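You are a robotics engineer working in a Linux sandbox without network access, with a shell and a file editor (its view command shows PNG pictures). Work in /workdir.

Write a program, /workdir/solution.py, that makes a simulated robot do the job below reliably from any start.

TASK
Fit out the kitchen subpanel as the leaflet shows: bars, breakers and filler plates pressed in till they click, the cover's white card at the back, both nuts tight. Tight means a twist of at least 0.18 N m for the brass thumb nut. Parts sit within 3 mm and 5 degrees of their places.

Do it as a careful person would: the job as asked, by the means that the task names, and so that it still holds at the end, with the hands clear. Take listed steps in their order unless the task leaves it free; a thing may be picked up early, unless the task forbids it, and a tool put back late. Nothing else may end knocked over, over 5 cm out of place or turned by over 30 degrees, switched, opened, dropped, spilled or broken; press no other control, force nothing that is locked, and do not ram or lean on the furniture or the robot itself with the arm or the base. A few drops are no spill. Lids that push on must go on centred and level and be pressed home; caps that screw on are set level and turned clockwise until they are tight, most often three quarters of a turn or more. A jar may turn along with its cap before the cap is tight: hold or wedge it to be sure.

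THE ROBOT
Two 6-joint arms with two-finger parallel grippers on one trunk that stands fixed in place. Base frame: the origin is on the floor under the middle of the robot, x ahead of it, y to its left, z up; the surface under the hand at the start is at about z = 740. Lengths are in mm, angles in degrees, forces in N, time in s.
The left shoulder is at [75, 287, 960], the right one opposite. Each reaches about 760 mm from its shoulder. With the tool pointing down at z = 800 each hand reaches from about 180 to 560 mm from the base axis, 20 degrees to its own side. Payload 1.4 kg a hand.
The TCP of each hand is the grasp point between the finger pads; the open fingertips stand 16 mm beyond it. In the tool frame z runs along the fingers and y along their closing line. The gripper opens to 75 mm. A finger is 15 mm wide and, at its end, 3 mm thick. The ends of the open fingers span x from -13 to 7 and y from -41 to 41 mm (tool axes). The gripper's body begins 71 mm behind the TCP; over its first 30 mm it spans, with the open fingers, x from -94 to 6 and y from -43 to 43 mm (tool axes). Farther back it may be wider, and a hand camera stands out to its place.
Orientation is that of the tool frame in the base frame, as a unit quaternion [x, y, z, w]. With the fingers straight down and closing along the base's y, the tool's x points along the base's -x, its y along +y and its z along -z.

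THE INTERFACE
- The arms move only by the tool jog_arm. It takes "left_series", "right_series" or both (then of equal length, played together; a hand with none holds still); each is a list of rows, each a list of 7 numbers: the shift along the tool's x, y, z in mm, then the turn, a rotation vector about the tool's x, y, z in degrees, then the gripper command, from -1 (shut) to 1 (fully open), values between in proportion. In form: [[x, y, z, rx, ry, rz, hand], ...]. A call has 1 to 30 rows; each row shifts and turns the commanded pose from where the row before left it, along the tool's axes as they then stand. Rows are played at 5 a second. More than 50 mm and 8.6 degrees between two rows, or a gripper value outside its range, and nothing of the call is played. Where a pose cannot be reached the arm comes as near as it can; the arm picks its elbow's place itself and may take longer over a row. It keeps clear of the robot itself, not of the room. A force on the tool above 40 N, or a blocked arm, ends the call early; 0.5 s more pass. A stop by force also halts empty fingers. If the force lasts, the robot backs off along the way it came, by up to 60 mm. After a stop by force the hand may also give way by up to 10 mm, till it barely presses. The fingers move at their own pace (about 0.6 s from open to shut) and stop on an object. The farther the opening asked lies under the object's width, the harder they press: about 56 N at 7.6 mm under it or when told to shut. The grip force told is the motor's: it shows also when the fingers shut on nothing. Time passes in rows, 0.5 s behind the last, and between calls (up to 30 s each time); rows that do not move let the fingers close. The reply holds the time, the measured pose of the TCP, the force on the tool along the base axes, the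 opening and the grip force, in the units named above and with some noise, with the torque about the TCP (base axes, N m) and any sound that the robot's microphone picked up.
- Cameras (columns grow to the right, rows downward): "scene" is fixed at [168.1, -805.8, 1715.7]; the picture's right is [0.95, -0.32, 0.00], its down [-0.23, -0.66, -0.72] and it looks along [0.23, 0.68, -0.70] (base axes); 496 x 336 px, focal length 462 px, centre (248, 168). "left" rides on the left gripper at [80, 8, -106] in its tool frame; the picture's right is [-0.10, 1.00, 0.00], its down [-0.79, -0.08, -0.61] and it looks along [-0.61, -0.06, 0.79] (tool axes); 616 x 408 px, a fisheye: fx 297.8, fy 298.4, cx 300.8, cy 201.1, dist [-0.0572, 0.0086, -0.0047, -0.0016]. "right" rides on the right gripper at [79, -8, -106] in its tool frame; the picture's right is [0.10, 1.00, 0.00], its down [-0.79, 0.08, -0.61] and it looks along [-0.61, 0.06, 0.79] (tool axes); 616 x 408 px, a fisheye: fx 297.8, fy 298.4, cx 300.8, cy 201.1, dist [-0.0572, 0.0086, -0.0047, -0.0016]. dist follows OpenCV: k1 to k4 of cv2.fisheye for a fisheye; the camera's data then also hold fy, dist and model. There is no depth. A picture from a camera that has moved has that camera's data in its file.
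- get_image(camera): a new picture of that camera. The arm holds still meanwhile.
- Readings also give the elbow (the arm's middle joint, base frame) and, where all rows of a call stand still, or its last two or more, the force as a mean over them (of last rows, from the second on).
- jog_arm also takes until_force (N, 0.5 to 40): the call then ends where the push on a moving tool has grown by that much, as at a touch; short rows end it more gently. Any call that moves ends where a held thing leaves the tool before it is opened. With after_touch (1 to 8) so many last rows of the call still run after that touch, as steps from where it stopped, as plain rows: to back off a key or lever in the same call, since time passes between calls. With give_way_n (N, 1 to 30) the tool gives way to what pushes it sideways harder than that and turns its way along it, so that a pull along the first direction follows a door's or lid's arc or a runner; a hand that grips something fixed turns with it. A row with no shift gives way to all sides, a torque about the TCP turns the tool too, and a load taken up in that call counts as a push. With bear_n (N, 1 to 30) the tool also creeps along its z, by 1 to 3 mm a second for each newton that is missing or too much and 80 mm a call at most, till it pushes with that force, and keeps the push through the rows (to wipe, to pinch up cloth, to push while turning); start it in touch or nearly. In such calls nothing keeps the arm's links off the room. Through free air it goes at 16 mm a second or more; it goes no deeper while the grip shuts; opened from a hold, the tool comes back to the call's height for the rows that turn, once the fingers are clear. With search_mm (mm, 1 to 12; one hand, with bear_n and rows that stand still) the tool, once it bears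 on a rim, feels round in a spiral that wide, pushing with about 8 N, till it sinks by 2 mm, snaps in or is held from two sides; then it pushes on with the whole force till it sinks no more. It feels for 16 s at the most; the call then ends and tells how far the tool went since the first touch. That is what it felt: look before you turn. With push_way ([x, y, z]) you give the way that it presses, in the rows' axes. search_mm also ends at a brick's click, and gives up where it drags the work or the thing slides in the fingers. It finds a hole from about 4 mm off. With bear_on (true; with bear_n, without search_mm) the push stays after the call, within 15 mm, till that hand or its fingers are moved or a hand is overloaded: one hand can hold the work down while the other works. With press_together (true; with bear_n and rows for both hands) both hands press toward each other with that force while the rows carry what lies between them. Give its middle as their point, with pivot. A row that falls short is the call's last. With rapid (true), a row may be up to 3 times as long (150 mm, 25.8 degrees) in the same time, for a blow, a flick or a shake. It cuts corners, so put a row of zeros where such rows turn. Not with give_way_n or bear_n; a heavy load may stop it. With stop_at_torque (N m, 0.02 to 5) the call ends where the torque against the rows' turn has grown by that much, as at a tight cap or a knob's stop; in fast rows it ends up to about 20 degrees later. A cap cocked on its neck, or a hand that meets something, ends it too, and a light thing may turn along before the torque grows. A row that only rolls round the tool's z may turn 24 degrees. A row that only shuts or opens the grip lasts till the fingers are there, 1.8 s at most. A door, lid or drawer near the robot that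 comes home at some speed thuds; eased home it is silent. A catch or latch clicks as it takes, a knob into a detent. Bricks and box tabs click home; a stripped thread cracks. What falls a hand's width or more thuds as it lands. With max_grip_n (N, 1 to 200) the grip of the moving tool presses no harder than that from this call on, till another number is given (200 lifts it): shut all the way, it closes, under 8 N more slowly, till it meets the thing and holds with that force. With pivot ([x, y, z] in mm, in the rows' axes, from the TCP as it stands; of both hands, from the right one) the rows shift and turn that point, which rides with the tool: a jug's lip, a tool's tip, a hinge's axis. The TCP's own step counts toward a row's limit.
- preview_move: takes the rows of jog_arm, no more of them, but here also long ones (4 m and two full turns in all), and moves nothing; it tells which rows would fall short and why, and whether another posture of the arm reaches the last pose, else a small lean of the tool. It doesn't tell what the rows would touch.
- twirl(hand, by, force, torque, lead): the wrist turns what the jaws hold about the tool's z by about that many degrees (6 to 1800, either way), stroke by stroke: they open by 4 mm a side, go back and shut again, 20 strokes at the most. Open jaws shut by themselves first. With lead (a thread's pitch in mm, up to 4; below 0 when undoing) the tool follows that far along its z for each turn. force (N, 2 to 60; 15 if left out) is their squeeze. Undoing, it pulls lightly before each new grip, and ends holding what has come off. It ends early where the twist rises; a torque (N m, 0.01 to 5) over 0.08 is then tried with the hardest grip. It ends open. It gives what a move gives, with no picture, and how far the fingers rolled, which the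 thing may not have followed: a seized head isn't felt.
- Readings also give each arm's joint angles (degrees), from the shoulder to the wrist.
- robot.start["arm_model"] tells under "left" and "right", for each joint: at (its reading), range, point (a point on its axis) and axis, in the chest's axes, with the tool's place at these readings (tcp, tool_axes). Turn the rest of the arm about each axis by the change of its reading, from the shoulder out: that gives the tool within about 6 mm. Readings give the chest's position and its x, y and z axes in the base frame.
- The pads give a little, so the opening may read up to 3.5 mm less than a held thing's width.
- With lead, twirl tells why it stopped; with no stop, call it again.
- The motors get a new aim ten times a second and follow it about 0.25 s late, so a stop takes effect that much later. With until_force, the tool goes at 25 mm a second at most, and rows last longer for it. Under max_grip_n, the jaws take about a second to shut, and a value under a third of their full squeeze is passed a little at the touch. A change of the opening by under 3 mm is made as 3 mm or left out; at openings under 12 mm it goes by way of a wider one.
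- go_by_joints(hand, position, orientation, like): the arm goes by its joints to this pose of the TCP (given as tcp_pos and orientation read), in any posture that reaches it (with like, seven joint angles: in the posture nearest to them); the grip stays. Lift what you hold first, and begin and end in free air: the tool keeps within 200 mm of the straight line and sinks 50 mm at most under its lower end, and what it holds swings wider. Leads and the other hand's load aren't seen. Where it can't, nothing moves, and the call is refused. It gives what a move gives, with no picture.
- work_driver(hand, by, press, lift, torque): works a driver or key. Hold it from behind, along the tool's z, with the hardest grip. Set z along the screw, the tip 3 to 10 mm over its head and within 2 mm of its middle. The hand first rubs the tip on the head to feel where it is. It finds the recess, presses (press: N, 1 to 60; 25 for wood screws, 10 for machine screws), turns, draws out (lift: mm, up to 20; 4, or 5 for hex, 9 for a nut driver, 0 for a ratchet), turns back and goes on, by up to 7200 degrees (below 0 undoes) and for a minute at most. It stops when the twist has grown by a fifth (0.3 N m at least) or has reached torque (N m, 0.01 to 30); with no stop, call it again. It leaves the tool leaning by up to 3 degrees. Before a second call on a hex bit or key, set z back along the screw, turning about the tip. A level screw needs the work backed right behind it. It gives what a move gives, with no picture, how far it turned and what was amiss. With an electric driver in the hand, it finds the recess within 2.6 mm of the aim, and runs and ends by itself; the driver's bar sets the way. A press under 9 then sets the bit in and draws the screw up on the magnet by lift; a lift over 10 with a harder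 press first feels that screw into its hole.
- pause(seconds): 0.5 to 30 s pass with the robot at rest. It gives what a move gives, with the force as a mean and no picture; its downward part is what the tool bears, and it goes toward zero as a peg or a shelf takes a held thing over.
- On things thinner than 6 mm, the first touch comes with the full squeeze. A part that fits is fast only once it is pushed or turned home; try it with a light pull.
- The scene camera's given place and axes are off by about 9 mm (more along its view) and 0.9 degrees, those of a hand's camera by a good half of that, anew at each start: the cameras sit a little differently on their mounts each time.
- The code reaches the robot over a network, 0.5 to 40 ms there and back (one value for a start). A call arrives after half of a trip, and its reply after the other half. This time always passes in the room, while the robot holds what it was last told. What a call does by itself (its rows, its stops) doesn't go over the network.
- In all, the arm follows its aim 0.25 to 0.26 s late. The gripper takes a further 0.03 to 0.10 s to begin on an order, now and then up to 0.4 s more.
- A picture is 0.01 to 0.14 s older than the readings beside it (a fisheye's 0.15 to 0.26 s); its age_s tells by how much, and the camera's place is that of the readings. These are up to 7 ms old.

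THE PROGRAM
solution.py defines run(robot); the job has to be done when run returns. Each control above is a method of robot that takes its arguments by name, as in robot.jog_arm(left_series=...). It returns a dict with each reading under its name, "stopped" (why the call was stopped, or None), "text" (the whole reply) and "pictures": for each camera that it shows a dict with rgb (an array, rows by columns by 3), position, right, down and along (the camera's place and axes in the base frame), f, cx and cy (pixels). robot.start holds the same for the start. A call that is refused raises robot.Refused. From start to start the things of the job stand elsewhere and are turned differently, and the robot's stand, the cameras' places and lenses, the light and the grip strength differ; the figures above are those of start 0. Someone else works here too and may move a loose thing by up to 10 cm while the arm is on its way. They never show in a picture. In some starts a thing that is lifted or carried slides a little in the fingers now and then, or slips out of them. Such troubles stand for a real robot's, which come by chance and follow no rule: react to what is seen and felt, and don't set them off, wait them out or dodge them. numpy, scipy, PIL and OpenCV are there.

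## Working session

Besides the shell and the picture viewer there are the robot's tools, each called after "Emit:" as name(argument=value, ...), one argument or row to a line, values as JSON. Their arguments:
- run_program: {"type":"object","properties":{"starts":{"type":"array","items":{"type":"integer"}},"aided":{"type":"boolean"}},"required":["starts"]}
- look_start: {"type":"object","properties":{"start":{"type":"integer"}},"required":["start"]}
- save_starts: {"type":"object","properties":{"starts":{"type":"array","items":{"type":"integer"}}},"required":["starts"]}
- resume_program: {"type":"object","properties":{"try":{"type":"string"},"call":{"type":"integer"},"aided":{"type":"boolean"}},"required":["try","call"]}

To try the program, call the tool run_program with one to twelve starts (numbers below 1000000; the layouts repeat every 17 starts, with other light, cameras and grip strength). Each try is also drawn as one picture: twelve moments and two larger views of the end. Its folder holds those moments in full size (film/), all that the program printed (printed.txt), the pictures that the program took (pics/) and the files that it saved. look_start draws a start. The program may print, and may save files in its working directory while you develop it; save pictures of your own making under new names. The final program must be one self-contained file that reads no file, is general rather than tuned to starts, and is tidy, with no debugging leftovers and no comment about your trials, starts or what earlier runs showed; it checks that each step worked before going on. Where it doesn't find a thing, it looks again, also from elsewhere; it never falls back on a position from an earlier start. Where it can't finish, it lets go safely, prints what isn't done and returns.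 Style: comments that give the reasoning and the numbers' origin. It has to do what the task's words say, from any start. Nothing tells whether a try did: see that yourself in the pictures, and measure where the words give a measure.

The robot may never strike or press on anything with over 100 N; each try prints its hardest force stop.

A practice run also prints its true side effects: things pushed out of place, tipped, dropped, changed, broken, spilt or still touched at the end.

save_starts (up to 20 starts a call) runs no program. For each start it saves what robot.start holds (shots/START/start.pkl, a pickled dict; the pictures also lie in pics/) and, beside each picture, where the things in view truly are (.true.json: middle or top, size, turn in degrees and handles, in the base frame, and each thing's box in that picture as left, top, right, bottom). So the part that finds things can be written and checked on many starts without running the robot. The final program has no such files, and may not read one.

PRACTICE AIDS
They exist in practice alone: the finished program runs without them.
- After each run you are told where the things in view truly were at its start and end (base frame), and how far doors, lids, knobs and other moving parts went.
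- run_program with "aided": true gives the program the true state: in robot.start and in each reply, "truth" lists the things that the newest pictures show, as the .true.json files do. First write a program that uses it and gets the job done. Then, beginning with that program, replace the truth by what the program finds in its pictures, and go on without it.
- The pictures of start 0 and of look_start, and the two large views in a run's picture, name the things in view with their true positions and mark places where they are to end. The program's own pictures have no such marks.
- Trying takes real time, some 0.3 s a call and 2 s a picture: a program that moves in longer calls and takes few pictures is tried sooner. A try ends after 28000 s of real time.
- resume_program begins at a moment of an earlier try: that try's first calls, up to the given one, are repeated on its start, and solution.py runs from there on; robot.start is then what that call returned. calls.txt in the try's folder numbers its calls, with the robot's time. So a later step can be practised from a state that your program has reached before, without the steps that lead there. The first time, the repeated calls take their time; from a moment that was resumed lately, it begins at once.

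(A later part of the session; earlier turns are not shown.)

```bash
cd /workdir && cat src/10_geometry.py src/60_arm.py
```

```text
import collections
import functools
import itertools

import cv2
import numpy as np
from scipy.spatial import ConvexHull
from scipy.spatial.transform import Rotation

# ---------------------------------------------------------------------------------------------
# Poses (4 x 4 matrices, mm and degrees; most helpers take stacks of them as well)
# ---------------------------------------------------------------------------------------------

X, Y, Z = 0, 1, 2
TABLE = 740.0  # height of the bench top in the base frame, from the robot's description


def shift(x=0.0, y=0.0, z=0.0):
    x, y, z = np.broadcast_arrays(x, y, z)
    pose = np.tile(np.eye(4), x.shape + (1, 1))
    pose[..., 0, 3], pose[..., 1, 3], pose[..., 2, 3] = x, y, z
    return pose


def turn(axis, degrees):
    angle = np.radians(degrees)
    i, j = (axis + 1) % 3, (axis + 2) % 3
    pose = np.tile(np.eye(4), np.shape(angle) + (1, 1))
    pose[..., i, i] = pose[..., j, j] = np.cos(angle)
    pose[..., j, i] = np.sin(angle)
    pose[..., i, j] = -pose[..., j, i]
    return pose


def make_pose(rotation, position):
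    pose = shift(*np.moveaxis(position, -1, 0))
    pose[..., :3, :3] = rotation
    return pose


def inverse(pose):
    result = pose.copy()
    result[..., :3, :3] = np.swapaxes(pose[..., :3, :3], -1, -2)
    result[..., :3, 3:] = -result[..., :3, :3] @ pose[..., :3, 3:]
    return result


def carry(pose, points):
    """Points of a frame (n x 3, or a single one) in the frame that the pose is given in."""
    points = np.asarray(points)
    if points.ndim == 1:
        return pose[..., :3, :3] @ points + pose[..., :3, 3]
    return points @ np.swapaxes(pose[..., :3, :3], -1, -2) + pose[..., None, :3, 3]


def nudge(step, about=(0.0, 0.0, 0.0)):
    """The motion made of a shift step[:3] and a turn step[3:] (radians) round a point."""
    rotation = Rotation.from_rotvec(step[..., 3:].reshape(-1, 3)).as_matrix().reshape(*step.shape[:-1], 3, 3)
    return make_pose(rotation, step[..., :3] + about - rotation @ about)


def step_of(motion, about=(0.0, 0.0, 0.0)):
    """The inverse of nudge."""
    return np.r_[carry(motion, about) - about, Rotation.from_matrix(motion[:3, :3]).as_rotvec()]


def gap(a, b, about=(0.0, 0.0, 0.0)):
    """Distance (mm) and angle (degrees) between two poses, at a point of their frame."""
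    step = step_of(inverse(a) @ b, about)
    return np.linalg.norm(step[:3]), np.degrees(np.linalg.norm(step[3:]))


def between(start, end, mm, degrees):
    """Poses on the straight way to the end, no farther apart than that."""
    count = int(max(np.divide(gap(start, end), (mm, degrees)))) + 1
    return list(start @ nudge(np.outer(np.arange(1, count + 1) / count, step_of(inverse(start) @ end))))


def twist_map(pose, about):
    """6 x 6 matrix that takes a small step in a frame's own axes to the same step round a base point."""
    rotation = pose[:3, :3]
    return np.block([[rotation, np.cross(pose[:3, 3] - about, rotation.T).T], [np.zeros((3, 3)), rotation]])


def spread(mm, degrees):
    """Covariance of a step with these standard deviations (one number or one for each axis)."""
    return np.diag(np.r_[np.broadcast_to(mm, 3), np.radians(np.broadcast_to(degrees, 3))] ** 2)


def unit(vectors):
    return vectors / (np.linalg.norm(vectors, axis=-1, keepdims=True) + 1e-12)


def heading(vector):
    return np.degrees(np.arctan2(vector[..., 1], vector[..., 0]))


DOWN = turn(Y, 180)  # the tool pointing straight down and closing along the base's y

# ---------------------------------------------------------------------------------------------
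# The arms' geometry, as robot.start["arm_model"] gives it (its third joint never moves)
# ---------------------------------------------------------------------------------------------

SIDES = {"left": 1, "right": -1}
JOINT_AXES = (Z, Y, Y, Y, X, Z)
LINKS = shift(*np.array([[0, 0, 0], [20, 0, 0], [0, 0, 264], [245, 0, 60], [0, 0, -74], [0, 0, 0]], float).T)
FLANGE = shift(-44, 0, -166.3) @ DOWN
JOINT_LOW = np.array([-140, -88, -70, -178, -88, -118])  # the elbow is kept 6 degrees short of stretched
JOINT_HIGH = np.array([140, 118, 85, -2, 88, 118])


def arm_base(side):
    return shift(60, 300 * SIDES[side], 960)


def joint_frames(base, angles):
    frames = []
    for link, axis, angle in zip(LINKS, JOINT_AXES, np.moveaxis(angles, -1, 0)):
        base = base @ link @ turn(axis, angle)
        frames.append(base)
    return frames


def tool_pose(base, angles):
    return joint_frames(base, angles)[-1] @ FLANGE


def joint_angles(base, tool, longest=np.inf):
    """Inverse kinematics with the elbow up; a pose out of reach gets a stretched elbow, or one of the longest span."""
    wrist = inverse(base) @ tool @ inverse(FLANGE)
    swing = heading(wrist[..., :3, 3])
    wrist = turn(Z, -swing) @ wrist
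    pitch = np.arctan2(wrist[..., 0, 2], wrist[..., 2, 2])
    out, up = wrist[..., 0, 3] - 20 + 74 * np.sin(pitch), wrist[..., 2, 3] + 74 * np.cos(pitch)
    upper, fore, span = 264, np.hypot(245, 60), np.minimum(np.hypot(out, up), longest)
    shoulder = np.arctan2(out, up) - np.arccos(np.clip((upper**2 + span**2 - fore**2) / (2 * upper * span), -1, 1))
    elbow = np.arctan2(245, -60) - np.arccos(np.clip((upper**2 + fore**2 - span**2) / (2 * upper * fore), -1, 1))
    lean, roll = -np.arcsin(np.clip(wrist[..., 1, 2], -1, 1)), np.arctan2(wrist[..., 1, 0], wrist[..., 1, 1])
    return np.stack([swing, *np.degrees([shoulder, elbow, pitch - shoulder - elbow, lean, roll])], -1)


def joint_room(angles):
    """Degrees left to the nearest joint limit. The elbow's count a third: nearly stretched, it gains little reach by them."""
    return np.minimum((angles - JOINT_LOW) / (1, 1, 3, 1, 1, 1), JOINT_HIGH - angles).min(-1)


def within_reach(base, tool):
    """The pose itself if the arm reaches it, else one nearby that it does (515 mm is the span at the elbow's limit)."""
    return tool_pose(base, np.clip(joint_angles(base, tool, 515), JOINT_LOW, JOINT_HIGH))


# ---------------------------------------------------------------------------------------------
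# The arms
# ---------------------------------------------------------------------------------------------

# The motors' readings miss the true joint angles by an offset, by play in the gears and by sag under
# gravity; the arm's base and the hand are a little off too. The sizes of these errors come from
# fitting this model to camera poses seen in pictures, which it then gives to 1 mm and 0.2 degrees.
OFFSETS, LOOSE, SAG, BASE, HAND = (slice(6 * k, 6 * k + 6) for k in range(5))
PLAY = np.array([0.08, 0.07, 0.12, 0.15, 0.15, 0.15])  # degrees
ARM_DOUBT = np.r_[[0.8, 1.0, 1.0, 2.5, 2.0, 3.5], PLAY, [0, 0.05, 0.15, 0.4, 0.4, 0],
                  [9, 6, 7], np.radians([0.4, 1.0, 0]), [0.7, 0.7, 0.7], np.radians([0.3, 0.3, 0])]
USUAL_SAG = (0, 0, 0.1, 0.6, 0.6, 0)  # degrees for each N m
LINK_MASSES = (0.0, 1.2, 1.0, 0.35, 0.35, 0.7)  # kg, rough: they only scale the sag
LINK_MIDDLES = ((0, 0, 0), (0, 0, 132), (122, 0, 30), (0, 0, 0), (0, 0, 0), (-4, 0, -56))


class Setback(Exception):
    """A step did not go as planned. The part is then looked at, and planned for, anew."""


class Arm:
    """One arm: its errors as far as they are known, and its moves, given as true poses of the tool."""

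    def __init__(self, robot, side, belief):
        self.robot, self.side, self.belief, self.base = robot, side, belief, arm_base(side)
        s = SIDES[side]  # the camera's place in the tool frame, from the robot's description
        axes = [[-0.0975 * s, -0.787, -0.6093], [0.9952, -0.0777 * s, -0.0592 * s], [-0.0008 * s, -0.612, 0.7908]]
        self.mount = self.given_mount = make_pose(Rotation.from_matrix(axes).as_matrix(), (79.6, 7.9 * s, -105.7))
        self.bench_colour, self.pictures_taken = BENCH_COLOUR.copy(), 0
        self.held, self.taken_at, self.grip, self.clicked = None, None, 1.0, False
        self.errors, self.angles = np.zeros(len(ARM_DOUBT)), None
        self.errors[SAG] = USUAL_SAG
        belief.join(self, np.diag(ARM_DOUBT**2))
        self.take_reading(robot.start)

    # ----- where it truly is

    def torques(self, frames):
        """Gravity's torque on each joint, N m."""
        weights = [(carry(frame, middle), mass) for frame, middle, mass in zip(frames, LINK_MIDDLES, LINK_MASSES)]
        return np.array([
            sum(np.cross(point - frame[:3, 3], (0, 0, -9.81e-3 * mass)) for point, mass in weights[k:]) @ frame[:3, axis]
            for k, (frame, axis) in enumerate(zip(frames, JOINT_AXES))])

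    def true_pose(self, read):
        angles, errors = joint_angles(self.base, read), self.errors
        sag = errors[SAG] * self.torques(joint_frames(self.base, angles))
        angles = angles + errors[OFFSETS] + errors[LOOSE] + sag
        return tool_pose(self.base @ nudge(errors[BASE]), angles) @ nudge(errors[HAND])

    @property
    def pose(self):
        if self.known_pose is None:
            self.known_pose = self.true_pose(self.read)
        return self.known_pose

    def correct(self, step):
        self.errors = self.errors + step
        self.known_pose = None

    def twist_rows(self, about):
        frames = joint_frames(self.base, self.angles + self.errors[OFFSETS])
        joints = np.radians([twist_map(frame, about)[:, 3 + axis] for frame, axis in zip(frames, JOINT_AXES)]).T
        return self.belief.rows(self, np.hstack([
            joints, joints, joints * self.torques(frames), twist_map(self.base, about), twist_map(self.pose, about)]))

    def take_reading(self, reply):
        self.opening = reply[self.side + "_grip_width"]
        self.stand_at(make_pose(Rotation.from_quat(reply[self.side + "_orientation"]).as_matrix(), reply[self.side + "_tcp_pos"]))

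    def stand_at(self, read):
        """The play of each joint that has moved is drawn anew, and the model drifts a little."""
        angles = joint_angles(self.base, read)
        moved = np.abs(angles - (angles if self.angles is None else self.angles))
        keep, noise = np.ones(len(self.errors)), np.zeros(len(self.errors))
        keep[LOOSE] = np.exp(-moved / 2)
        noise[LOOSE], noise[OFFSETS] = PLAY**2 * (1 - keep[LOOSE] ** 2), 0.005**2 * moved
        self.belief.redefine(self, self.belief.rows(self, np.diag(keep)), np.diag(noise))
        self.errors, self.read, self.angles, self.known_pose = self.errors * keep, read, angles, None

    def recall(self, read):
        """Think the arm back to an earlier reading, or forward to the present one."""
        if gap(self.read, read)[0] > 0.5:
            self.stand_at(read)

    def reading_for(self, pose):
        """What the motors have to read for the tool to be truly at this pose."""
        read = within_reach(self.base, pose @ inverse(self.pose) @ self.read)
        for _ in range(3):
            read = within_reach(self.base, read @ inverse(self.true_pose(read)) @ pose)
        return read

    def motor_angles(self, poses):
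        """The same as joint angles, roughly (to half a degree) but for many poses at once."""
        return joint_angles(self.base @ nudge(self.errors[BASE]), poses) - self.errors[OFFSETS]

    def rough_poses(self, angles):
        """The inverse of motor_angles."""
        return tool_pose(self.base @ nudge(self.errors[BASE]), angles + self.errors[OFFSETS])

    # ----- its camera

    def learn_bench_colour(self, features):
        """The bench fills much of every picture: follow the commonest colour near the last estimate."""
        colour = self.bench_colour
        for _ in range(4):
            bench = features[(np.abs(features - colour) < (0.06, 0.06, 1.0)).all(1)]
            if len(bench) < 1500:
                return
            colour = np.append(np.median(bench[:, :2], 0), np.percentile(bench[:, 2], 60))
        self.pictures_taken += 1
        self.bench_colour += (colour - self.bench_colour) / min(self.pictures_taken, 8)

    def picture(self):
        return View(self.robot.get_image(camera=self.side)["pictures"][self.side], self)

    def find_mount(self, views):
        """The camera sits some 4 mm and 0.3 degrees off its given place; the fingers' outline tells how."""
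        half = views[0].opening / 2
        shape = Shape([(stuff, corners + (0, sign * half, 0)) for sign in (-1, 1) for stuff, corners in finger_solids(sign)], 1.5)
        rows = np.linalg.inv(twist_map(shift(*shape.middle), self.mount[:3, 3]))
        cover = rows @ spread(3.7, 0.3) @ rows.T

        def outline(edges):
            points = shape.points[edges.samples]
            return (edges.materials == ANY).any(0) & (points[:, Z] > np.where(points[:, X] > 0, -42, -29))

        body = Body(shape, inverse(self.given_mount))
        best = max((Fit(view, body, [], cover, outline) for view in views), key=lambda fit: fit.match * fit.size)
        body.pose = body.pose @ nudge(best.step, shape.middle)
        fits = [Fit(view, body, [], cover / 100, outline) for view in views]
        stiffness = np.linalg.inv(cover)
        step = np.linalg.solve(stiffness + sum(fit.information for fit in fits),
                               sum(fit.pull for fit in fits) - stiffness @ best.step)
        self.mount = inverse(body.pose @ nudge(step, shape.middle))
        return best.match

    # ----- its moves

    def play(self, path, **options):
        """Play poses, as the motors read them, one to a row. Tells whether all were played."""
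        path = [self.read, *path]
        steps = [step_of(inverse(a) @ b) for a, b in zip(path, path[1:])]
        rows = [[*step[:3].tolist(), *np.degrees(step[3:]).tolist(), self.grip] for step in steps]
        for first in range(0, len(rows), 30):
            try:
                reply = self.robot.jog_arm(**{self.side + "_series": rows[first:first + 30]}, **options)
            except self.robot.Refused as refusal:
                raise Setback(f"a move was refused: {refusal}") from None
            self.take_reading(reply)
            self.clicked |= "snap" in reply["text"]
            if self.held and self.opening < 4:
                raise Setback(f"the {self.held.name} slipped out of the fingers")
            if reply["stopped"]:
                if "torque" in reply["stopped"] and "stop_at_torque" in options:
                    return False
                raise Setback(reply["stopped"])
        return True

    def follow(self, poses, mm=25.0, **options):
        """Move the tool through these true poses, straight from one to the next."""
        poses = [pose for a, b in zip([self.pose, *poses], poses) for pose in between(a, b, mm, 7.6)]
        reads = [self.read, *map(self.reading_for, poses)]
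        path = [read for a, b in zip(reads, reads[1:]) for read in between(a, b, 48, 8.4)]
        return self.play(path + path[-1:], **options)  # a still row, since pictures are a quarter second old

    def line(self, pose, mm=25.0):
        self.follow([pose], mm)

    def home_in(self, pose, tolerance, tries=3):
        """The soft joints leave the tool up to 5 mm off; each further move takes out most of what is left."""
        for _ in range(tries):
            if np.less(gap(self.pose, pose), (tolerance, 1.5)).all():
                break
            self.line(pose)
        return gap(self.pose, pose)[0]

    def swing_angles(self, poses, mm):
        """Joint angles, row by row, that turn evenly from pose to pose, which stays within reach all the way."""
        rows = [self.angles]
        for pose in poses:
            start, end = rows[-1], joint_angles(self.base, self.reading_for(pose))
            tools = tool_pose(self.base, np.linspace(start, end, 21))
            largest = np.max([gap(a, b) for a, b in zip(tools, tools[1:])], 0)
            rows += list(np.linspace(start, end, int(20 * max(largest / (mm, mm / 5.6))) + 2)[1:])
        return np.array(rows)

    def set_opening(self, opening, wait=True):
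        self.grip = float(np.clip(opening / 37.5 - 1, -1, 1))
        if wait:
            self.play([self.read])

    def bear(self, force, seconds):
        """Creep straight down, or up, till the tool presses with that force."""
        self.play([self.read] * round(5 * seconds), bear_n=force, push_way=(-self.pose[Z, :3]).tolist())

    def outline(self):
        """Points on the hand and its load, in the tool's frame."""
        points = [skin(PALM, 500), finger_points(np.eye(4)[None], np.array([[self.opening, 37.5 * (self.grip + 1)]]))[0]]
        return np.vstack(points + [carry(self.held.local, skin(self.held.shape))] if self.held else points)
```

```bash
cd /workdir && cat src/70_world.py src/50_belief.py
```

```text
# ---------------------------------------------------------------------------------------------
# The work place
# ---------------------------------------------------------------------------------------------


class Kind:
    """A sort of thing: its shape, the colour that gives it away, the turns onto its other stable faces,
    and the turns round its z that leave it the same."""

    def __init__(self, solids, key, tips=(), sameness=(0,)):
        self.shape, self.key, self.sameness = Shape(solids), key, turn(Z, sameness)
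        self.rests = np.array([shift(z=-carry(tip, self.shape.corners)[:, Z].min()) @ tip for tip in (np.eye(4), *tips)])
        self.large = self.shape.radius > 100
        # Large things lie flat on the bench; small ones may lean on the carrier or on each other.
        self.slack = spread([20, 20, 0.5], [0.1, 0.1, 8]) if self.large else spread(4, 9)
        turns = turn(Z, [180]) if self.large else make_pose(Rotation.create_group("O").as_matrix(), np.zeros((24, 3)))
        self.turns = shift(*self.shape.middle) @ turns @ shift(*-self.shape.middle)

    def alike(self, poses, other):
        """Which of the poses are within a quarter of its size and 25 degrees of another."""
        close = np.linalg.norm(carry(poses, self.shape.middle) - carry(other, self.shape.middle), axis=-1) < self.shape.radius / 2
        traces = np.einsum("...ij,kij->...k", poses[..., :3, :3], (other @ self.sameness)[:, :3, :3])
        return close & (traces.max(-1) > 1 + 2 * np.cos(np.radians(25)))


BREAKERS = {"red": RED, "blue": BLUE, "green": GREEN, "yellow": YELLOW, "black": BLACK}
KINDS = {
    "enclosure": Kind(enclosure_solids(), GREY),
    "cover": Kind(cover_solids(), WHITE),
    "leaflet": Kind(leaflet_solids(), WHITE),
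    **{f"{name} breaker": Kind(breaker_solids(colour, 2 if colour == BLACK else 1), colour,
                               [*turn(Y, [90, -90]), *turn(X, [90, -90])]) for name, colour in BREAKERS.items()},
    "carrier": Kind(carrier_solids(), PLY),
    "neutral bar": Kind(bar_solids(WHITE, STEEL, 56), WHITE, turn(X, [90]), (0, 180)),
    "ground bar": Kind(bar_solids(GREEN, COPPER, 40), GREEN, turn(X, [90]), (0, 180)),
    "filler": Kind(filler_solids(), WHITE, turn(Y, [90, 180]), (0, 180)),
    "nut": Kind(nut_solids(), BRASS, turn(Y, [53, 90, 180]), np.arange(0, 360, 15)),  # at 53 it rests on collar and head
}
COUNTS = {"red breaker": 2, "blue breaker": 2, "filler": 2, "nut": 2}


GOOD_MATCH = 0.45  # true poses match 0.6 to 0.8 of their edges, chance ones under 0.4
Trial = collections.namedtuple("Trial", "match size belief")


class World:
    """The arms and the things, kept up to date from the pictures."""

    def __init__(self, robot):
        self.robot, self.belief = robot, Belief()
        self.arms = {side: Arm(robot, side, self.belief) for side in SIDES}
        self.things = [Thing(self.belief, name, kind) for name, kind in KINDS.items() for _ in range(COUNTS.get(name, 1))]
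        self.lost, self.view = set(self.things), None  # things that have to be looked for; the latest picture
        self.enclosure, self.cover, self.carrier = (self.named(name)[0] for name in ("enclosure", "cover", "carrier"))

    def named(self, name):
        return [thing for thing in self.things if thing.name.endswith(name)]

    def known(self, but=None):
        """The things that have been seen, though some may have been moved since."""
        return [thing for thing in self.things if thing.local is not None and thing is not but]

    def found(self, but=None):
        return [thing for thing in self.known(but) if thing.root not in self.lost]

    def evidence(self, thing, views):
        return [Evidence(view, [other for other in self.found(thing) if other.root is not thing], thing.kind) for view in views]

    def fit(self, view, thing, pose, cover):
        camera = inverse(view.pose)
        others = [Body(other.shape, camera @ other.pose) for other in self.found(thing)]
        return Fit(view, Body(thing.shape, camera @ pose), others + view.fingers(), cover + spread(0.1, 0.05))

    def take_in(self, view, things=None):
        """Correct the belief by all things that the view shows, the largest in the picture first."""
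        view.arm.recall(view.read)
        fits, camera = {}, view.pose[:3, 3]
        for thing in sorted(things or self.found(), key=lambda t: np.linalg.norm(t.middle - camera) / t.shape.radius):
            self.belief.loosen(thing, spread(0.05, np.degrees(0.05 / thing.shape.radius)))  # the models' own error
            cover, distance = self.belief.doubt(thing.rows_from(view.arm)), np.linalg.norm(thing.middle - camera)
            starts = [(thing.pose, cover)]
            if thing.kind.large and np.sqrt(np.trace(cover[:3, :3])) > distance / 60:
                # With over 5 px of doubt an edge may be taken for its neighbour, so the colours have a say too.
                climbed = climb(self.evidence(thing, [view]), thing.shape, thing.pose, 2 * cover, 1200, 140, 12)
                narrow = np.linalg.inv(np.linalg.inv(cover) + np.linalg.inv(spread(4, 1.5)))
                starts += [(climbed, cover), (climbed, narrow), (thing.pose, narrow)]
            fit, pose = max(((self.fit(view, thing, *start), start[0]) for start in starts), key=lambda pair: pair[0].match)
            fits[thing], start = fit, step_of(inverse(thing.pose) @ pose, thing.shape.middle)
            if fit.size > 12 and fit.match > (0.5 if len(starts) > 1 else 0.38) and fit.surprise < 60:
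                self.belief.update(thing.rows_from(view.arm), fit.information, fit.pull + fit.information @ start)
        return fits

    def take_bearings(self, view):
        """After a long move the camera may be so far off that one edge is taken for the next. All things at once tell."""
        about, camera = view.pose[:3, 3], inverse(view.pose)
        bodies = {thing: Body(thing.shape, camera @ thing.pose) for thing in self.found()}
        rows = self.enclosure.twist_rows(about) - view.arm.twist_rows(about)
        if np.trace(self.belief.doubt(rows)[:3, :3]) < 1:
            return
        edges = {thing: Edges(view, body, [other for other in bodies.values() if other is not body] + view.fingers(), 120)
                 for thing, body in bodies.items() if thing.root.parent is None}
        edges = {thing: some for thing, some in edges.items() if len(some.trust)}
        if sum(some.trust.sum() for some in edges.values()) > 40:
            jacobian = np.vstack([some.jacobian @ np.linalg.inv(thing.twist_map(about)) for thing, some in edges.items()])
            trust, scans = np.hstack([some.trust for some in edges.values()]), [some.scan(24) for some in edges.values()]
            step = search_step(jacobian, trust, scans[0][0], np.vstack([scan[1] for scan in scans]), 3 * self.belief.doubt(rows))
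            information = jacobian.T @ (jacobian * trust[:, None]) * 4 / trust.sum()  # it counts as four points good to a pixel
            self.belief.update(rows, information, information @ step)

    def look(self, arm, reach=240):
        """Take a picture in. Of the things within reach, follow those that have shifted and note those that are gone."""
        view, held = arm.picture(), arm.held
        self.view = view
        self.take_bearings(view)
        if held:
            # Every picture shows a held part from the same side and so has the same small bias, which must not add up.
            if held.as_gripped is not None:
                held.put(held.as_gripped, arm, held.sliding(0.9))
            if self.follow(held):
                held.as_gripped = None
        fits = self.take_in(view)
        if held and held.as_gripped is None:
            held.as_gripped = held.local
        for thing in self.known():
            if thing.parent is None and np.linalg.norm(thing.middle - view.pose[:3, 3]) < reach + thing.shape.radius / 2:
                fit = fits.get(thing) or self.fit(view, thing, thing.pose, thing.sliding(0.5))
                if fit.size > 20 and fit.match < 0.45 and self.follow(thing):
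                    fit = fits[thing] = self.take_in(view, [thing])[thing]
                if fit.size > 20 and fit.match < (0.15 if thing.kind.key == PLY else 0.3):  # plywood on wood hardly shows
                    self.lost.add(thing)
                elif fit.size > 20 and fit.match > 0.55:
                    self.lost.discard(thing)
        return fits

    def follow(self, thing):
        """Adopt a pose some mm away if that matches the latest picture clearly better."""
        tight, wide = (self.fit(self.view, thing, thing.pose, thing.sliding(mm)) for mm in (0.8, 4))
        if wide.match < max(tight.match + 0.08 + 4 / (wide.size + 1), 0.5) or wide.size < tight.size / 2:
            return False
        thing.correct(wide.step)
        self.belief.loosen(thing, thing.sliding(2))
        return True

    def trial(self, thing, pose, views, wide):
        """Suppose a thing to be at a pose and take in the views: how well its edges match, and the belief after that."""
        before, present = self.belief.snapshot(), [(arm, arm.read) for arm in self.arms.values()]
        thing.put(pose if thing.parent is None else inverse(thing.parent.pose) @ pose, thing.parent, wide)
        fits = [self.take_in(view, [thing])[thing] for view in views]
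        for arm, read in present:
            arm.recall(read)
        after = self.belief.snapshot()
        self.belief.restore(before)
        size = sum(fit.size for fit in fits)
        return Trial(sum(fit.match * fit.size for fit in fits) / (size + 20), size, after)

    def choose(self, thing, options, views, wide):
        """Adopt the pose whose edges match best, with some regard for its colours' gain, if it matches well enough."""
        trials = [self.trial(thing, pose, views, wide) for pose, _ in options]
        most = max(gain for _, gain in options)
        merits = [trial.match + gain / most + 0.04 * (pose[Z, Z] > 0.95) for trial, (pose, gain) in zip(trials, options)]
        best = trials[np.argmax(merits)]
        if most <= 0 or best.match < GOOD_MATCH:
            return False
        self.belief.restore(best.belief)
        self.lost.discard(thing)
        self.settle(thing)
        return True

    def settle(self, thing):
        """If a small thing seems to lie flat on the bench or the carrier's board, then it does so exactly."""
        doubt = np.diag(self.belief.doubt(thing.twist_rows(thing.middle))) ** 0.5
        for rest, floor in itertools.product(thing.kind.rests, (TABLE, TABLE + BOARD) if thing.parent is None else ()):
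            up, height = rest[Z, :3], floor + carry(rest, thing.shape.middle)[Z]
            lean = np.abs(thing.pose[:2, :3] @ up) / (3 * doubt[[4, 3]] + 1.3 / thing.shape.radius)
            if lean.max() < 1 and thing.pose[Z, :3] @ up > 0 and abs(height - thing.middle[Z]) < 3 * doubt[Z] + 2:
                return thing.lay(up, height)

    def locate(self, thing, views, floors=(TABLE, TABLE + BOARD)):
        """Find a thing anywhere in these views."""
        kind, evidence = thing.kind, self.evidence(thing, views)
        poses = guesses(evidence, kind, floors[:1] if kind.large else floors)
        for _ in range(3):
            if not len(poses):
                break
            options = candidates(evidence, kind, poses)
            near = [piece.view for piece in nearest_views(evidence, kind.shape, options[0][0], 7)]
            if self.choose(thing, options, near, kind.slack / 4):
                return True
            middle = carry(options[0][0], kind.shape.middle)
            poses = poses[np.linalg.norm(carry(poses, kind.shape.middle) - middle, axis=1) > kind.shape.radius]
        return False

    def reconsider(self, thing):
        """Seen from close by, is it perhaps turned otherwise than was thought? Edges and colours must both say so."""
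        kind, pose, views = thing.kind, thing.pose, [self.view]
        evidence = self.evidence(thing, views)
        options = candidates(evidence, kind, np.array([pose, *pose @ kind.turns]))
        gain = ranked(evidence, kind.shape, [pose], 1200)[1][0]
        kept = self.trial(thing, pose, views, thing.sliding(0.8) + spread(0.3, 0.3))
        rivals = [self.trial(thing, rival, views, kind.slack / 16) for rival, more in options
                  if more > gain + abs(gain) / 10 and (kept.match < GOOD_MATCH or not kind.alike(rival, pose))]
        best = max(rivals, key=lambda trial: trial.match, default=kept)
        if best.match > max(kept.match + 0.05, GOOD_MATCH) and best.size > kept.size / 2:
            self.belief.restore(best.belief)
            self.lost.discard(thing)

    def locate_first(self, views):
        """Find the enclosure while the cameras may still be 5 degrees off, so that no two views agree on its place."""
        thing, options = self.enclosure, []
        for view in views:
            evidence = self.evidence(thing, [view])
            poses = guesses(evidence, thing.kind, [TABLE])
            if len(poses):
                options.append((*candidates(evidence, thing.kind, poses)[0], view))
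        trials, doubts = [], self.belief.cover.copy()
        for pose, _, first in sorted(options, key=lambda option: -option[1])[:3]:
            views = sorted(views, key=lambda view: np.abs(view.angles - first.angles).sum() + 999 * (view.arm is not first.arm))
            trials.append((self.trial(thing, pose, views, 2 * thing.kind.slack), views))
        best, views = max(trials, key=lambda pair: pair[0].match)
        # Once more from the best estimates but with the first doubts, so that no early mistake lingers.
        self.belief.restore((doubts, best.belief[1]))
        best = self.trial(thing, shift(*thing.pose[:2, 3], TABLE) @ turn(Z, heading(thing.pose[:3, X])), views, 2 * thing.kind.slack)
        if best.match > GOOD_MATCH:
            self.belief.restore(best.belief)
            self.lost.discard(thing)

    def locate_carrier(self, views):
        """The carrier is hardly told from the bench by colour, but the breakers that stand on it mark its cells."""
        standing = [thing.pose for thing in self.named("breaker") if thing not in self.lost and thing.pose[Z, Z] > 0.97]
        options = []
        for pose, cell, way in itertools.product(standing, CELLS, (90, -90)):
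            pose = shift(*pose[:2, 3], TABLE) @ turn(Z, heading(pose[:3, X]) + way) @ shift(*-cell)
            apart = np.linalg.norm(carry(inverse(pose), np.array(standing)[:, :3, 3])[:, None, :2] - CELLS, axis=2)
            options.append((pose, 20 + np.exp(-((apart.min(1) / 8) ** 2)).sum()))
        options.sort(key=lambda option: -option[1])
        options = [(pose, gain) for k, (pose, gain) in enumerate(options)
                   if gain > options[0][1] - 1.2 and all(gap(pose, other)[0] > 15 for other, _ in options[:k])]
        return bool(options) and self.choose(self.carrier, options[:8], views, spread([5, 5, 0.3], [0.05, 0.05, 1.5]))


# ---------------------------------------------------------------------------------------------
# What is known: one Kalman filter over the arms' errors and the poses of all things
# ---------------------------------------------------------------------------------------------


class Belief:
    """Joint covariance of its members' errors. Each member keeps its own estimate and can correct it."""

    def __init__(self):
        self.cover, self.members = np.zeros((0, 0)), []

    def join(self, member, cover):
        member.block = slice(len(self.cover), len(self.cover) + len(cover))
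        self.cover = np.pad(self.cover, (0, len(cover)))
        self.cover[member.block, member.block] = cover
        self.members.append(member)

    def snapshot(self):
        return self.cover.copy(), [dict(vars(member)) for member in self.members]

    def restore(self, snapshot):
        self.cover = snapshot[0].copy()
        for member, state in zip(self.members, snapshot[1]):
            vars(member).update(state)

    def rows(self, member, matrix):
        """A matrix over one member's errors, widened to all errors."""
        wide = np.zeros((len(matrix), len(self.cover)))
        wide[:, member.block] = matrix
        return wide

    def redefine(self, member, rows, noise):
        """The member's errors become these combinations of all errors, plus new noise."""
        self.cover[member.block] = rows @ self.cover
        self.cover[:, member.block] = self.cover @ rows.T
        self.loosen(member, noise)

    def loosen(self, member, noise):
        self.cover[member.block, member.block] += noise

    def doubt(self, rows):
        return rows @ self.cover @ rows.T

    def update(self, rows, information, pull):
        """Take in a measurement of rows @ errors, given by its normal equations."""
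        shared = self.cover @ rows.T
        gain = shared @ np.linalg.inv(np.eye(len(rows)) + information @ rows @ shared)
        self.cover -= gain @ information @ shared.T
        self.cover = (self.cover + self.cover.T) / 2
        correction = gain @ pull
        for member in self.members:
            member.correct(correction[member.block])

    def measure(self, rows, values, deviations):
        information = np.diag(1 / np.broadcast_to(deviations, len(rows)) ** 2)
        self.update(rows, information, information @ values)


class Thing:
    """A thing of the job. It rests in the room, or rides on a parent: an arm or another thing."""

    def __init__(self, belief, name, kind):
        self.belief, self.name, self.kind, self.shape = belief, name, kind, kind.shape
        self.parent, self.local = None, None  # no pose until it is found
        self.as_gripped = None  # where it sat in the hand at the first look
        belief.join(self, np.eye(6))

    @property
    def pose(self):
        return self.local if self.parent is None else self.parent.pose @ self.local

    @property
    def root(self):
        return self.parent.root if isinstance(self.parent, Thing) else self

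    @property
    def middle(self):
        return carry(self.pose, self.shape.middle)

    def correct(self, step):
        if self.local is not None:
            self.local = self.local @ nudge(step, self.shape.middle)

    def twist_map(self, about):
        return twist_map(self.pose @ shift(*self.shape.middle), about)

    def twist_rows(self, about):
        """How the errors move the thing, as a step round a base point."""
        rows = self.belief.rows(self, self.twist_map(about))
        return rows if self.parent is None else rows + self.parent.twist_rows(about)

    def rows_from(self, other):
        """How the errors move the thing, in its own frame, as seen from an arm or another thing."""
        middle = self.middle
        rows = self.twist_rows(middle) - (0 if other is None else other.twist_rows(middle))
        return np.linalg.solve(self.twist_map(middle), rows)

    def doubt_in(self, frame, cover):
        """A covariance of steps in the axes of any frame, as one of the thing's own errors."""
        rows = np.linalg.solve(self.twist_map(frame[:3, 3]), twist_map(frame, frame[:3, 3]))
        return rows @ cover @ rows.T

    def sliding(self, mm):
        """The covariance of a slide by about so much: between the pads if a hand holds it, else over the ground."""
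        degrees = np.degrees(mm / self.shape.radius)
        if self.root.parent is None:
            return self.doubt_in(shift(*self.middle), spread([mm, mm, mm / 10], [degrees / 10, degrees / 10, degrees]))
        if self.kind.large:  # its weight also tips it across the pads
            return self.doubt_in(self.parent.pose, spread(mm, 2 * mm))
        return self.doubt_in(self.parent.pose @ shift(z=10), spread([mm, 0.4, mm], [0.7, 1.3 * mm, 0.7]))

    def put(self, local, parent, cover):
        """Start anew from this pose."""
        self.local, self.parent = local, parent
        self.belief.redefine(self, self.belief.rows(self, np.zeros((6, 6))), cover)

    def hand_over(self, parent, noise):
        """From now on it rides on another parent (None: it rests)."""
        self.belief.redefine(self, self.rows_from(parent), noise)
        self.local = self.pose if parent is None else inverse(parent.pose) @ self.pose
        self.parent = parent

    def lay(self, up, height):
        """It is known to lie flat, with this axis of its own up and its middle at that height."""
        rows, up = self.twist_rows(self.middle), self.pose[:3, :3] @ up
        self.belief.measure(rows[2:5], [height - self.middle[Z], up[Y], -up[X]], [0.2, 0.004, 0.004])
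```

```bash
cd /workdir && cat src/80_plan.py
```

```text
# ---------------------------------------------------------------------------------------------
# Free space
# ---------------------------------------------------------------------------------------------


@functools.cache
def skin(shape, count=300):
    """Points on a shape's edges and faces."""
    return np.float32(np.vstack([shape.points, Dots(shape, count).points]))


def finger_points(tools, openings):
    """For each pose of the tool, points on both fingers at each of its openings."""
    aside = np.float32(tools[:, None, None, :3, Y] * openings[:, :, None, None] / 2)
    points = [carry(np.float32(tools), skin(FINGERS[sign], 80))[:, None] + sign * aside for sign in (-1, 1)]
    return np.concatenate(points, 1).reshape(len(tools), -1, 3)


class Terrain:
    """The height of the highest thing on each square mm. What is clear of it can be lifted straight up."""

    CORNER, SIZE = np.array([-120, -950]), (1100, 1900)
    TIGHT, ROOMY, WIDE = 1, 4, 10  # margins, mm: the least for fingers, what they should have, and that for all else

    def __init__(self, bodies):
        self.heights = np.full(self.SIZE, TABLE, np.float32)
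        for body in [*bodies, Body(SHOULDER_PLATE, np.eye(4))]:
            self.stamp(body.shape, body.pose)
        self.widened = {margin: cv2.dilate(self.heights, np.uint8(np.hypot(*np.indices([2 * margin + 1] * 2) - margin) < margin + 0.5))
                        for margin in (self.TIGHT, self.ROOMY, self.WIDE)}

    def stamp(self, shape, pose):
        for planes, corners in zip(np.split(shape.planes @ inverse(pose), shape.first_plane[1:]), shape.solids):
            rows, columns = (slice(cells.min(), cells.max() + 1) for cells in self.cells(carry(pose, corners)))
            x, y = (cells + corner for cells, corner in zip(np.ogrid[rows, columns], self.CORNER))
            tops, bottoms = [], []
            for a, b, c, d in planes:
                (bottoms if c < 0 else tops).append(-(a * x + b * y + d) / np.copysign(abs(c) + 1e-9, c + 0.0))
            top, patch = np.min(tops, 0), self.heights[rows, columns]
            np.maximum(patch, top, out=patch, where=top > np.max(bottoms, 0))

    def cells(self, points):
        return tuple(np.clip((points[..., k] + np.float32(0.5 - self.CORNER[k])).astype(np.int32), 0, self.SIZE[k] - 1) for k in (X, Y))

    def clearance(self, points, margin):
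        """The least height of each set of points over whatever is within the margin of them."""
        return (points[..., Z] - self.widened[margin][self.cells(points)]).min(-1)

    def crowding(self, tools, widths, openings, least=1.0):
        """A cost for each grasp: none where the hand has room to close, infinite where it would strike something."""
        cost = np.where(self.clearance(carry(np.float32(tools), skin(PALM, 500)), self.WIDE) > 3 * least, 0, np.inf)
        for some in np.array_split(np.flatnonzero(cost == 0), len(tools) // 100 + 1):
            if len(some):
                points = finger_points(tools[some], np.linspace(widths[some], openings[some], 3).T)
                cost[some] = np.select([self.clearance(points, margin) > least for margin in (self.ROOMY, self.TIGHT)], [0, 0.25], np.inf)
        return cost


# ---------------------------------------------------------------------------------------------
# Grasps
# ---------------------------------------------------------------------------------------------

ACROSS = {X: turn(Z, 90), Y: np.eye(4), Z: turn(X, 90)}  # turns that lay the tool's closing line along an axis
GAPE = 14.0  # the fingers come down this much wider than the part: twice their error of aim, and as much again
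PAD = np.array([(x, 0, z) for z in np.arange(14.5, -8, -1.5) for x in np.arange(5.2, 0.89 * z - 18.2, -1.5)])


def handles(name):
    """Where a part has two parallel faces: closing line, width, points between them, finger depths, and a cost."""
    if name.endswith("breaker"):
        sides, width = [(0, 0, 50), (0, 0, 28), (0, -24, 28), (0, 24, 28)], 36.6 if name == "black breaker" else 17.6
        return [(ACROSS[Y], 41.8, [(-4, 0, 51), (0, 0, 51), (4, 0, 51), (0, 0, 53)], (2.5, 5), 0),
                (ACROSS[X], width, sides, (8,), 0),
                (ACROSS[Z], 57.6, [(0, -9, 28.8)], (3, 6), 0.4),
                (ACROSS[Z], 44.2, [(x, y, 22) for x in {0, round(width / 2 - 8.8), round(8.8 - width / 2)} for y in (-31, 31)], (3, 6), 0.2)]
    if name.endswith("bar"):
        end = KINDS[name].shape.high[X] - 17  # of the metal block
        along = np.array([0, -1, 1]) * (end - 10)
        return [(ACROSS[Y], 15.8, [(x, 0, 7) for x in along], (1, 4.5), 0),
                (ACROSS[Y], 12.2, [(x, 0, 17) for x in along], (0, 2.5), 0.3),
                (ACROSS[Z], 22, [(x, 0, 11) for x in along], (1, 4.5), 0.1),
                *[(ACROSS[X], 2 * end, [(0, 0, 17.5)], (0, 3), 0.1)] * int(2 * end + GAPE < 75)]
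    if name == "filler":
        return [(ACROSS[Y], 48.8, [(0, 0, 11)], (0, 2, 6), 0), (ACROSS[X], 17.6, [(0, 0, 11)], (2, 6), 0),
                (ACROSS[Z], 15, [(0, 0, 7.5)], (2, 6), 0.1)]
    if name == "nut":
        return [*[(turn(Z, angle), 25.2, [(0, 0, 11)], (2.5, 6), 0) for angle in range(0, 180, 15)],
                (ACROSS[Z], 16, [(0, 0, 8)], (6,), 0.1)]
    # The cover hangs from one knob. Only pads that close along its length bear its weight's torque without creeping.
    return [(turn(Z, 90 + angle), 21.2, [(-120, 0, 14), (120, 0, 14)], (7, 9.5), abs(angle) / 100) for angle in range(-20, 21, 10)]


Grasps = collections.namedtuple("Grasps", "pose width cost family")  # arrays; the tool's pose is in the part's frame


def distances(shape, points):
    """Like shape.distance for any array of points, but quick, since it gives 2 mm for all that are farther off."""
    near = ((points > shape.low - 2) & (points < shape.high + 2)).all(-1)
    result = np.full(near.shape, 2.0)
    result[near] = shape.distance(points[near])
    return result


def pad_area(shape, tools, widths):
    """The lesser of the areas (square mm) in which the two pads meet the shape when they are that far apart."""
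    pads = [carry(tools @ shift(y=sign * widths / 2), PAD) for sign in (-1, 1)]
    return np.sum(distances(shape, np.array(pads)) < 0.6, -1).min(0) * 1.5**2


@functools.cache
def grasps(name):
    """Every 10 degrees round each closing line, both ways round, where the pads meet the part and nothing else does."""
    shape, found = KINDS[name].shape, []
    for family, (across, width, aims, depths, cost) in enumerate(handles(name)):
        for aim, depth in itertools.product(aims, depths):
            tools = shift(*aim) @ across @ turn(Y, np.arange(0, 360, 10).repeat(2)) @ turn(Z, 36 * [0, 180]) @ shift(z=depth - FINGER_TIP)
            hand = np.hstack([finger_points(tools, np.full((len(tools), 1), width + 3.2)), carry(np.float32(tools), skin(PALM, 500))])
            area, lever = pad_area(shape, tools, width), np.linalg.norm(aim - shape.middle)
            found += [(tools[k], width, cost + 20 / area[k] + lever / 80, family)
                      for k in np.flatnonzero((distances(shape, hand).min(1) > 1.4) & (area > 30))]
    return Grasps(*map(np.array, zip(*found)))


# ---------------------------------------------------------------------------------------------
# Routes: a part may have to be set down and taken anew, to change hands or to be turned
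# ---------------------------------------------------------------------------------------------

# grasp is how the part will sit in the hand, approach how the hand comes to it; they differ if it is taken askew.
Hop = collections.namedtuple("Hop", "arm grasp approach width opening family target final")
STEEPEST = -0.33  # no tool leans farther than 70 degrees: its body would be on the bench


def strain(arm, tools, rise=0, least=2.0):
    """A cost for each pose of the tool: it grows with the tool's lean and toward the joints' limits."""
    cost = np.full(len(tools), np.inf)
    near = np.flatnonzero((tools[:, Z, Z] < STEEPEST) & (np.linalg.norm(tools[:, :2, 3] - arm.base[:2, 3], axis=1) < 750))
    room = np.min([joint_room(arm.motor_angles(shift(z=height) @ tools[near])) for height in {0, rise}], 0)
    cost[near] = np.where(room > least, (1 + tools[near, Z, Z]) + 0.6 * np.exp(-np.abs(room) / 4), np.inf)
    return cost


class Router:
    """Finds the cheapest chain of hops from where a part is to one of its goals.

    costs[place, arm, grasp] is the price of that arm holding the part so at that place. Place 0 is
    where it is now, then come the goals, then spots to set it down. A hop keeps its arm and grasp.
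    """

    def __init__(self, world, thing, failures):
        self.world, self.thing, self.arms = world, thing, list(world.arms.values())
        self.terrain, self.grasps, self.least = Terrain(world.known(thing)), grasps(thing.name), 1.0
        self.held = thing.parent in self.arms
        if self.held:  # its present grasp comes last; that is measured, so it needs less of a margin
            present = inverse(thing.local), thing.parent.opening + 0.6, 0, -1
            self.grasps = Grasps(*(np.append(column, [value], 0) for column, value in zip(self.grasps, present)))
            self.least = 0.2
        self.prices = 1 + self.grasps.cost + 0.7 * np.array([[failures[arm, k] for k in self.grasps.family] for arm in self.arms])
        self.openings = np.minimum(self.grasps.width + GAPE, 75)
        self.regrasp = self.held and failures[thing.parent, -1] > 0

    def costs_at(self, place, rise=0):
        tools = place @ self.grasps.pose
        costs = np.array([strain(arm, tools, rise, 1 + self.least) for arm in self.arms])
        some = np.flatnonzero(costs.min(0) < np.inf)
        costs[:, some] += self.terrain.crowding(tools[some], self.grasps.width[some], self.openings[some], self.least)
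        return costs

    def costs_to_fit(self, goal, rise):
        """At its seat the hand's lean counts double, and the camera should see the part over the walls."""
        sight = carry(goal @ self.grasps.pose, np.linspace(self.arms[0].mount[:3, 3] * (1, 0, 1), (12, 0, -8), 40))
        costs = 2 * self.costs_at(goal, rise) + 0.3 * (self.terrain.clearance(sight, Terrain.TIGHT) < 0)
        costs[:, -1] += np.inf if self.regrasp else 0
        return costs

    def askew(self, costs, approaches, openings):
        """Closing fingers pull a light part round to themselves. So where a grasp can't be had, try approaches near it."""
        thing, random, count = self.thing, np.random.default_rng(0), 60000
        grasp = random.choice(np.flatnonzero((thing.pose @ self.grasps.pose)[:, Z, Z] < 0.3), count)
        skew = 50 * random.uniform(0, 1, count)
        steps = np.c_[random.uniform(-3, 3, (count, 3)), unit(random.normal(0, (1, 0.3, 1), (count, 3))) * np.radians(skew)[:, None]]
        tries, widths = self.grasps.pose[grasp] @ nudge(steps, (0, 0, 10)), self.grasps.width[grasp]
        gapes = np.minimum(widths + GAPE + 0.4 * skew, 75)
        own = Terrain([thing])
        for number, arm in enumerate(self.arms):
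            price = strain(arm, thing.pose @ tries, 15) + 0.4 + skew / 12
            some = np.flatnonzero((price < np.inf) & (costs[number, grasp] == np.inf))[:4000]
            area = pad_area(thing.shape, tries[some], widths[some] / 2)
            price[some] += 40 / (area + 1)
            some = some[area > 35]
            for terrain, closed in ((self.terrain, widths), (own, gapes)):
                price[some] += terrain.crowding(thing.pose @ tries[some], closed[some], gapes[some])
                some = some[price[some] < np.inf]
            for k in some[np.argsort(-price[some])]:
                costs[number, grasp[k]], approaches[number, grasp[k]], openings[number, grasp[k]] = price[k], tries[k], gapes[k]

    def spots(self, rest):
        """Poses on flat, free ground amid the job's things (there is bench there for sure), and a cost for each."""
        world, shape, terrain, random = self.world, self.thing.shape, self.terrain, np.random.default_rng(0)
        hull = ConvexHull(np.vstack([carry(other.pose, other.shape.corners)[:, :2] for other in world.known()
                                     if other in (world.enclosure, world.cover, world.carrier)]))
        middles = random.uniform(hull.min_bound, hull.max_bound, (4000, 2))
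        middles = middles[(middles @ hull.equations[:, :2].T + hull.equations[:, 2]).max(1) < -10 - shape.radius / 4]
        floors = terrain.heights[terrain.cells(middles)]
        spots = shift(*middles.T, floors) @ turn(Z, random.uniform(0, 360, len(middles))) @ shift(*-carry(rest, shape.middle)[:2]) @ rest
        points = skin(shape)[:: len(skin(shape)) // 300]
        foot = carry(np.float32(spots), points[carry(rest, points)[:, Z] < 0.5])
        spots = spots[(np.abs(terrain.heights[terrain.cells(foot)] - floors[:, None]).max(1) < 0.7) & (floors < TABLE + RIM + 4)]
        points = carry(np.float32(spots), points)
        cost = np.select([terrain.clearance(points, margin) > -0.7 for margin in (terrain.WIDE, terrain.ROOMY)], [0, 0.3], np.inf)
        cost += np.linalg.norm(carry(spots, shape.middle) - self.thing.middle, axis=1) / 2000 + 0.2 * (rest[Z, Z] < 0.9)
        return spots[cost < np.inf][:900], cost[cost < np.inf][:900]

    def rough_costs(self, spots, wanted):
        """Costs at spots that all have the part the same way up, as if there were nothing but flat ground."""
        costs = np.full((len(spots), *wanted.shape), np.inf, np.float32)
        for number, arm in enumerate(self.arms if len(spots) else ()):
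            tools, ground = spots[0] @ self.grasps.pose, carry(spots[0], self.thing.shape.corners)[:, Z].min()
            corners = [carry(tools @ shift(y=sign * self.openings / 2), FINGERS[sign].corners) for sign in (-1, 1)]
            lowest = np.hstack([*corners, carry(tools, PALM.corners) - 2 * self.least])[..., Z].min(1)
            some = np.flatnonzero(wanted[number] & (tools[:, Z, Z] < STEEPEST) & (lowest > ground + self.least))
            for few in np.array_split(some, len(some) // 40 + 1):
                tools = spots[:, None] @ self.grasps.pose[few]
                costs[:, number, few] = strain(arm, tools.reshape(-1, 4, 4)).reshape(tools.shape[:2])
        return costs

    def cheapest(self, start, goals, ends, stops, wanted):
        """Price, first way (arm and grasp) and first target of the best chain, and whether that is a goal."""
        places = np.vstack([[self.thing.pose], goals, *[spots for spots, _ in stops]])
        costs = np.vstack([np.float32([start, *ends]), *[self.rough_costs(spots, wanted) for spots, _ in stops]]).reshape(len(places), -1)
        fees = np.float32(np.hstack([np.zeros(1 + len(goals)), *[fee for _, fee in stops]]))
        ways = np.flatnonzero(costs.min(0) < np.inf)
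        costs, prices, unchecked = costs[:, ways], np.float32(self.prices.ravel()[ways]), set(range(1 + len(goals), len(places)))
        while len(ways):
            to_go = np.full(len(places), np.inf, np.float32)
            to_go[1:1 + len(goals)] = 0
            for _ in range(4):
                live = np.flatnonzero(to_go[1:] < np.inf) + 1
                onward = (costs[live] + to_go[live, None]).min(0) + prices
                to_go = np.minimum(to_go, (costs + onward).min(1) + fees)
            if to_go[0] == np.inf:
                break
            chain, place = [], 0
            while to_go[place] > 0:
                way = (costs[place] + onward).argmin()
                place = (costs[1:, way] + to_go[1:]).argmin() + 1
                chain.append((np.unravel_index(ways[way], start.shape), place))
            doubtful = unchecked & {place for _, place in chain}
            if not doubtful:
                return to_go[0], chain[0][0], places[chain[0][1]], len(chain) == 1
            for place in doubtful:  # the hand's room is looked at only along promising chains
                costs[place] = np.maximum(costs[place], self.costs_at(places[place]).ravel()[ways])
            unchecked -= doubtful
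        return np.inf, None, None, False

    def first_hop(self, goals, rise):
        """Tries the direct way first, then one stop, then more, and only then a grasp askew."""
        thing, ends = self.thing, np.array([self.costs_to_fit(goal, rise) for goal in goals])
        if not np.isfinite(ends).any():
            return None
        start = np.full(self.prices.shape, np.inf) if self.held else self.costs_at(thing.pose, 15)
        if self.held:
            start[self.arms.index(thing.parent), -1] = 0
        approaches, openings = np.array([self.grasps.pose] * 2), np.array([self.openings] * 2)
        rests, stops = (thing.kind.rests[:, None] @ thing.kind.sameness).reshape(-1, 4, 4), []
        for scope, enough in enumerate((3, 5.5, 8, np.inf)):
            if scope == 1:  # it is set down upright, or lying as it does now
                stops = [self.spots(rests[k]) for k in {0, (rests[:, Z, :3] @ thing.pose[Z, :3]).round(3).argmax()}]
            if scope == 3 and not self.held and not thing.kind.large:
                self.askew(start, approaches, openings)
            wanted = (np.minimum(start, ends.min(0)) < np.inf) | (scope > 1)
            price, way, target, final = self.cheapest(start, goals, ends, stops, wanted)
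            if price < enough:
                grasp, width, _, family = (column[way[1]] for column in self.grasps)
                return Hop(self.arms[way[0]], grasp, approaches[way], width, openings[way], family, target, final)
        return None

    def righting_hop(self):
        """The long bar, if on its side, offers no faces by which to stand it up: a finger would be under it.
        It is let go with one edge on the ground, 26 degrees short of upright, and falls the rest of the way."""
        spots = self.spots(np.eye(4))[0][:150]
        leans = [shift(y=8 * k, z=1) @ turn(X, -26 * k) @ shift(y=-8 * k) for k in (-1, 1)]
        hop = self.first_hop(np.vstack([spots @ lean for lean in leans]), 0) if len(spots) else None
        return hop and hop._replace(final=False)
```

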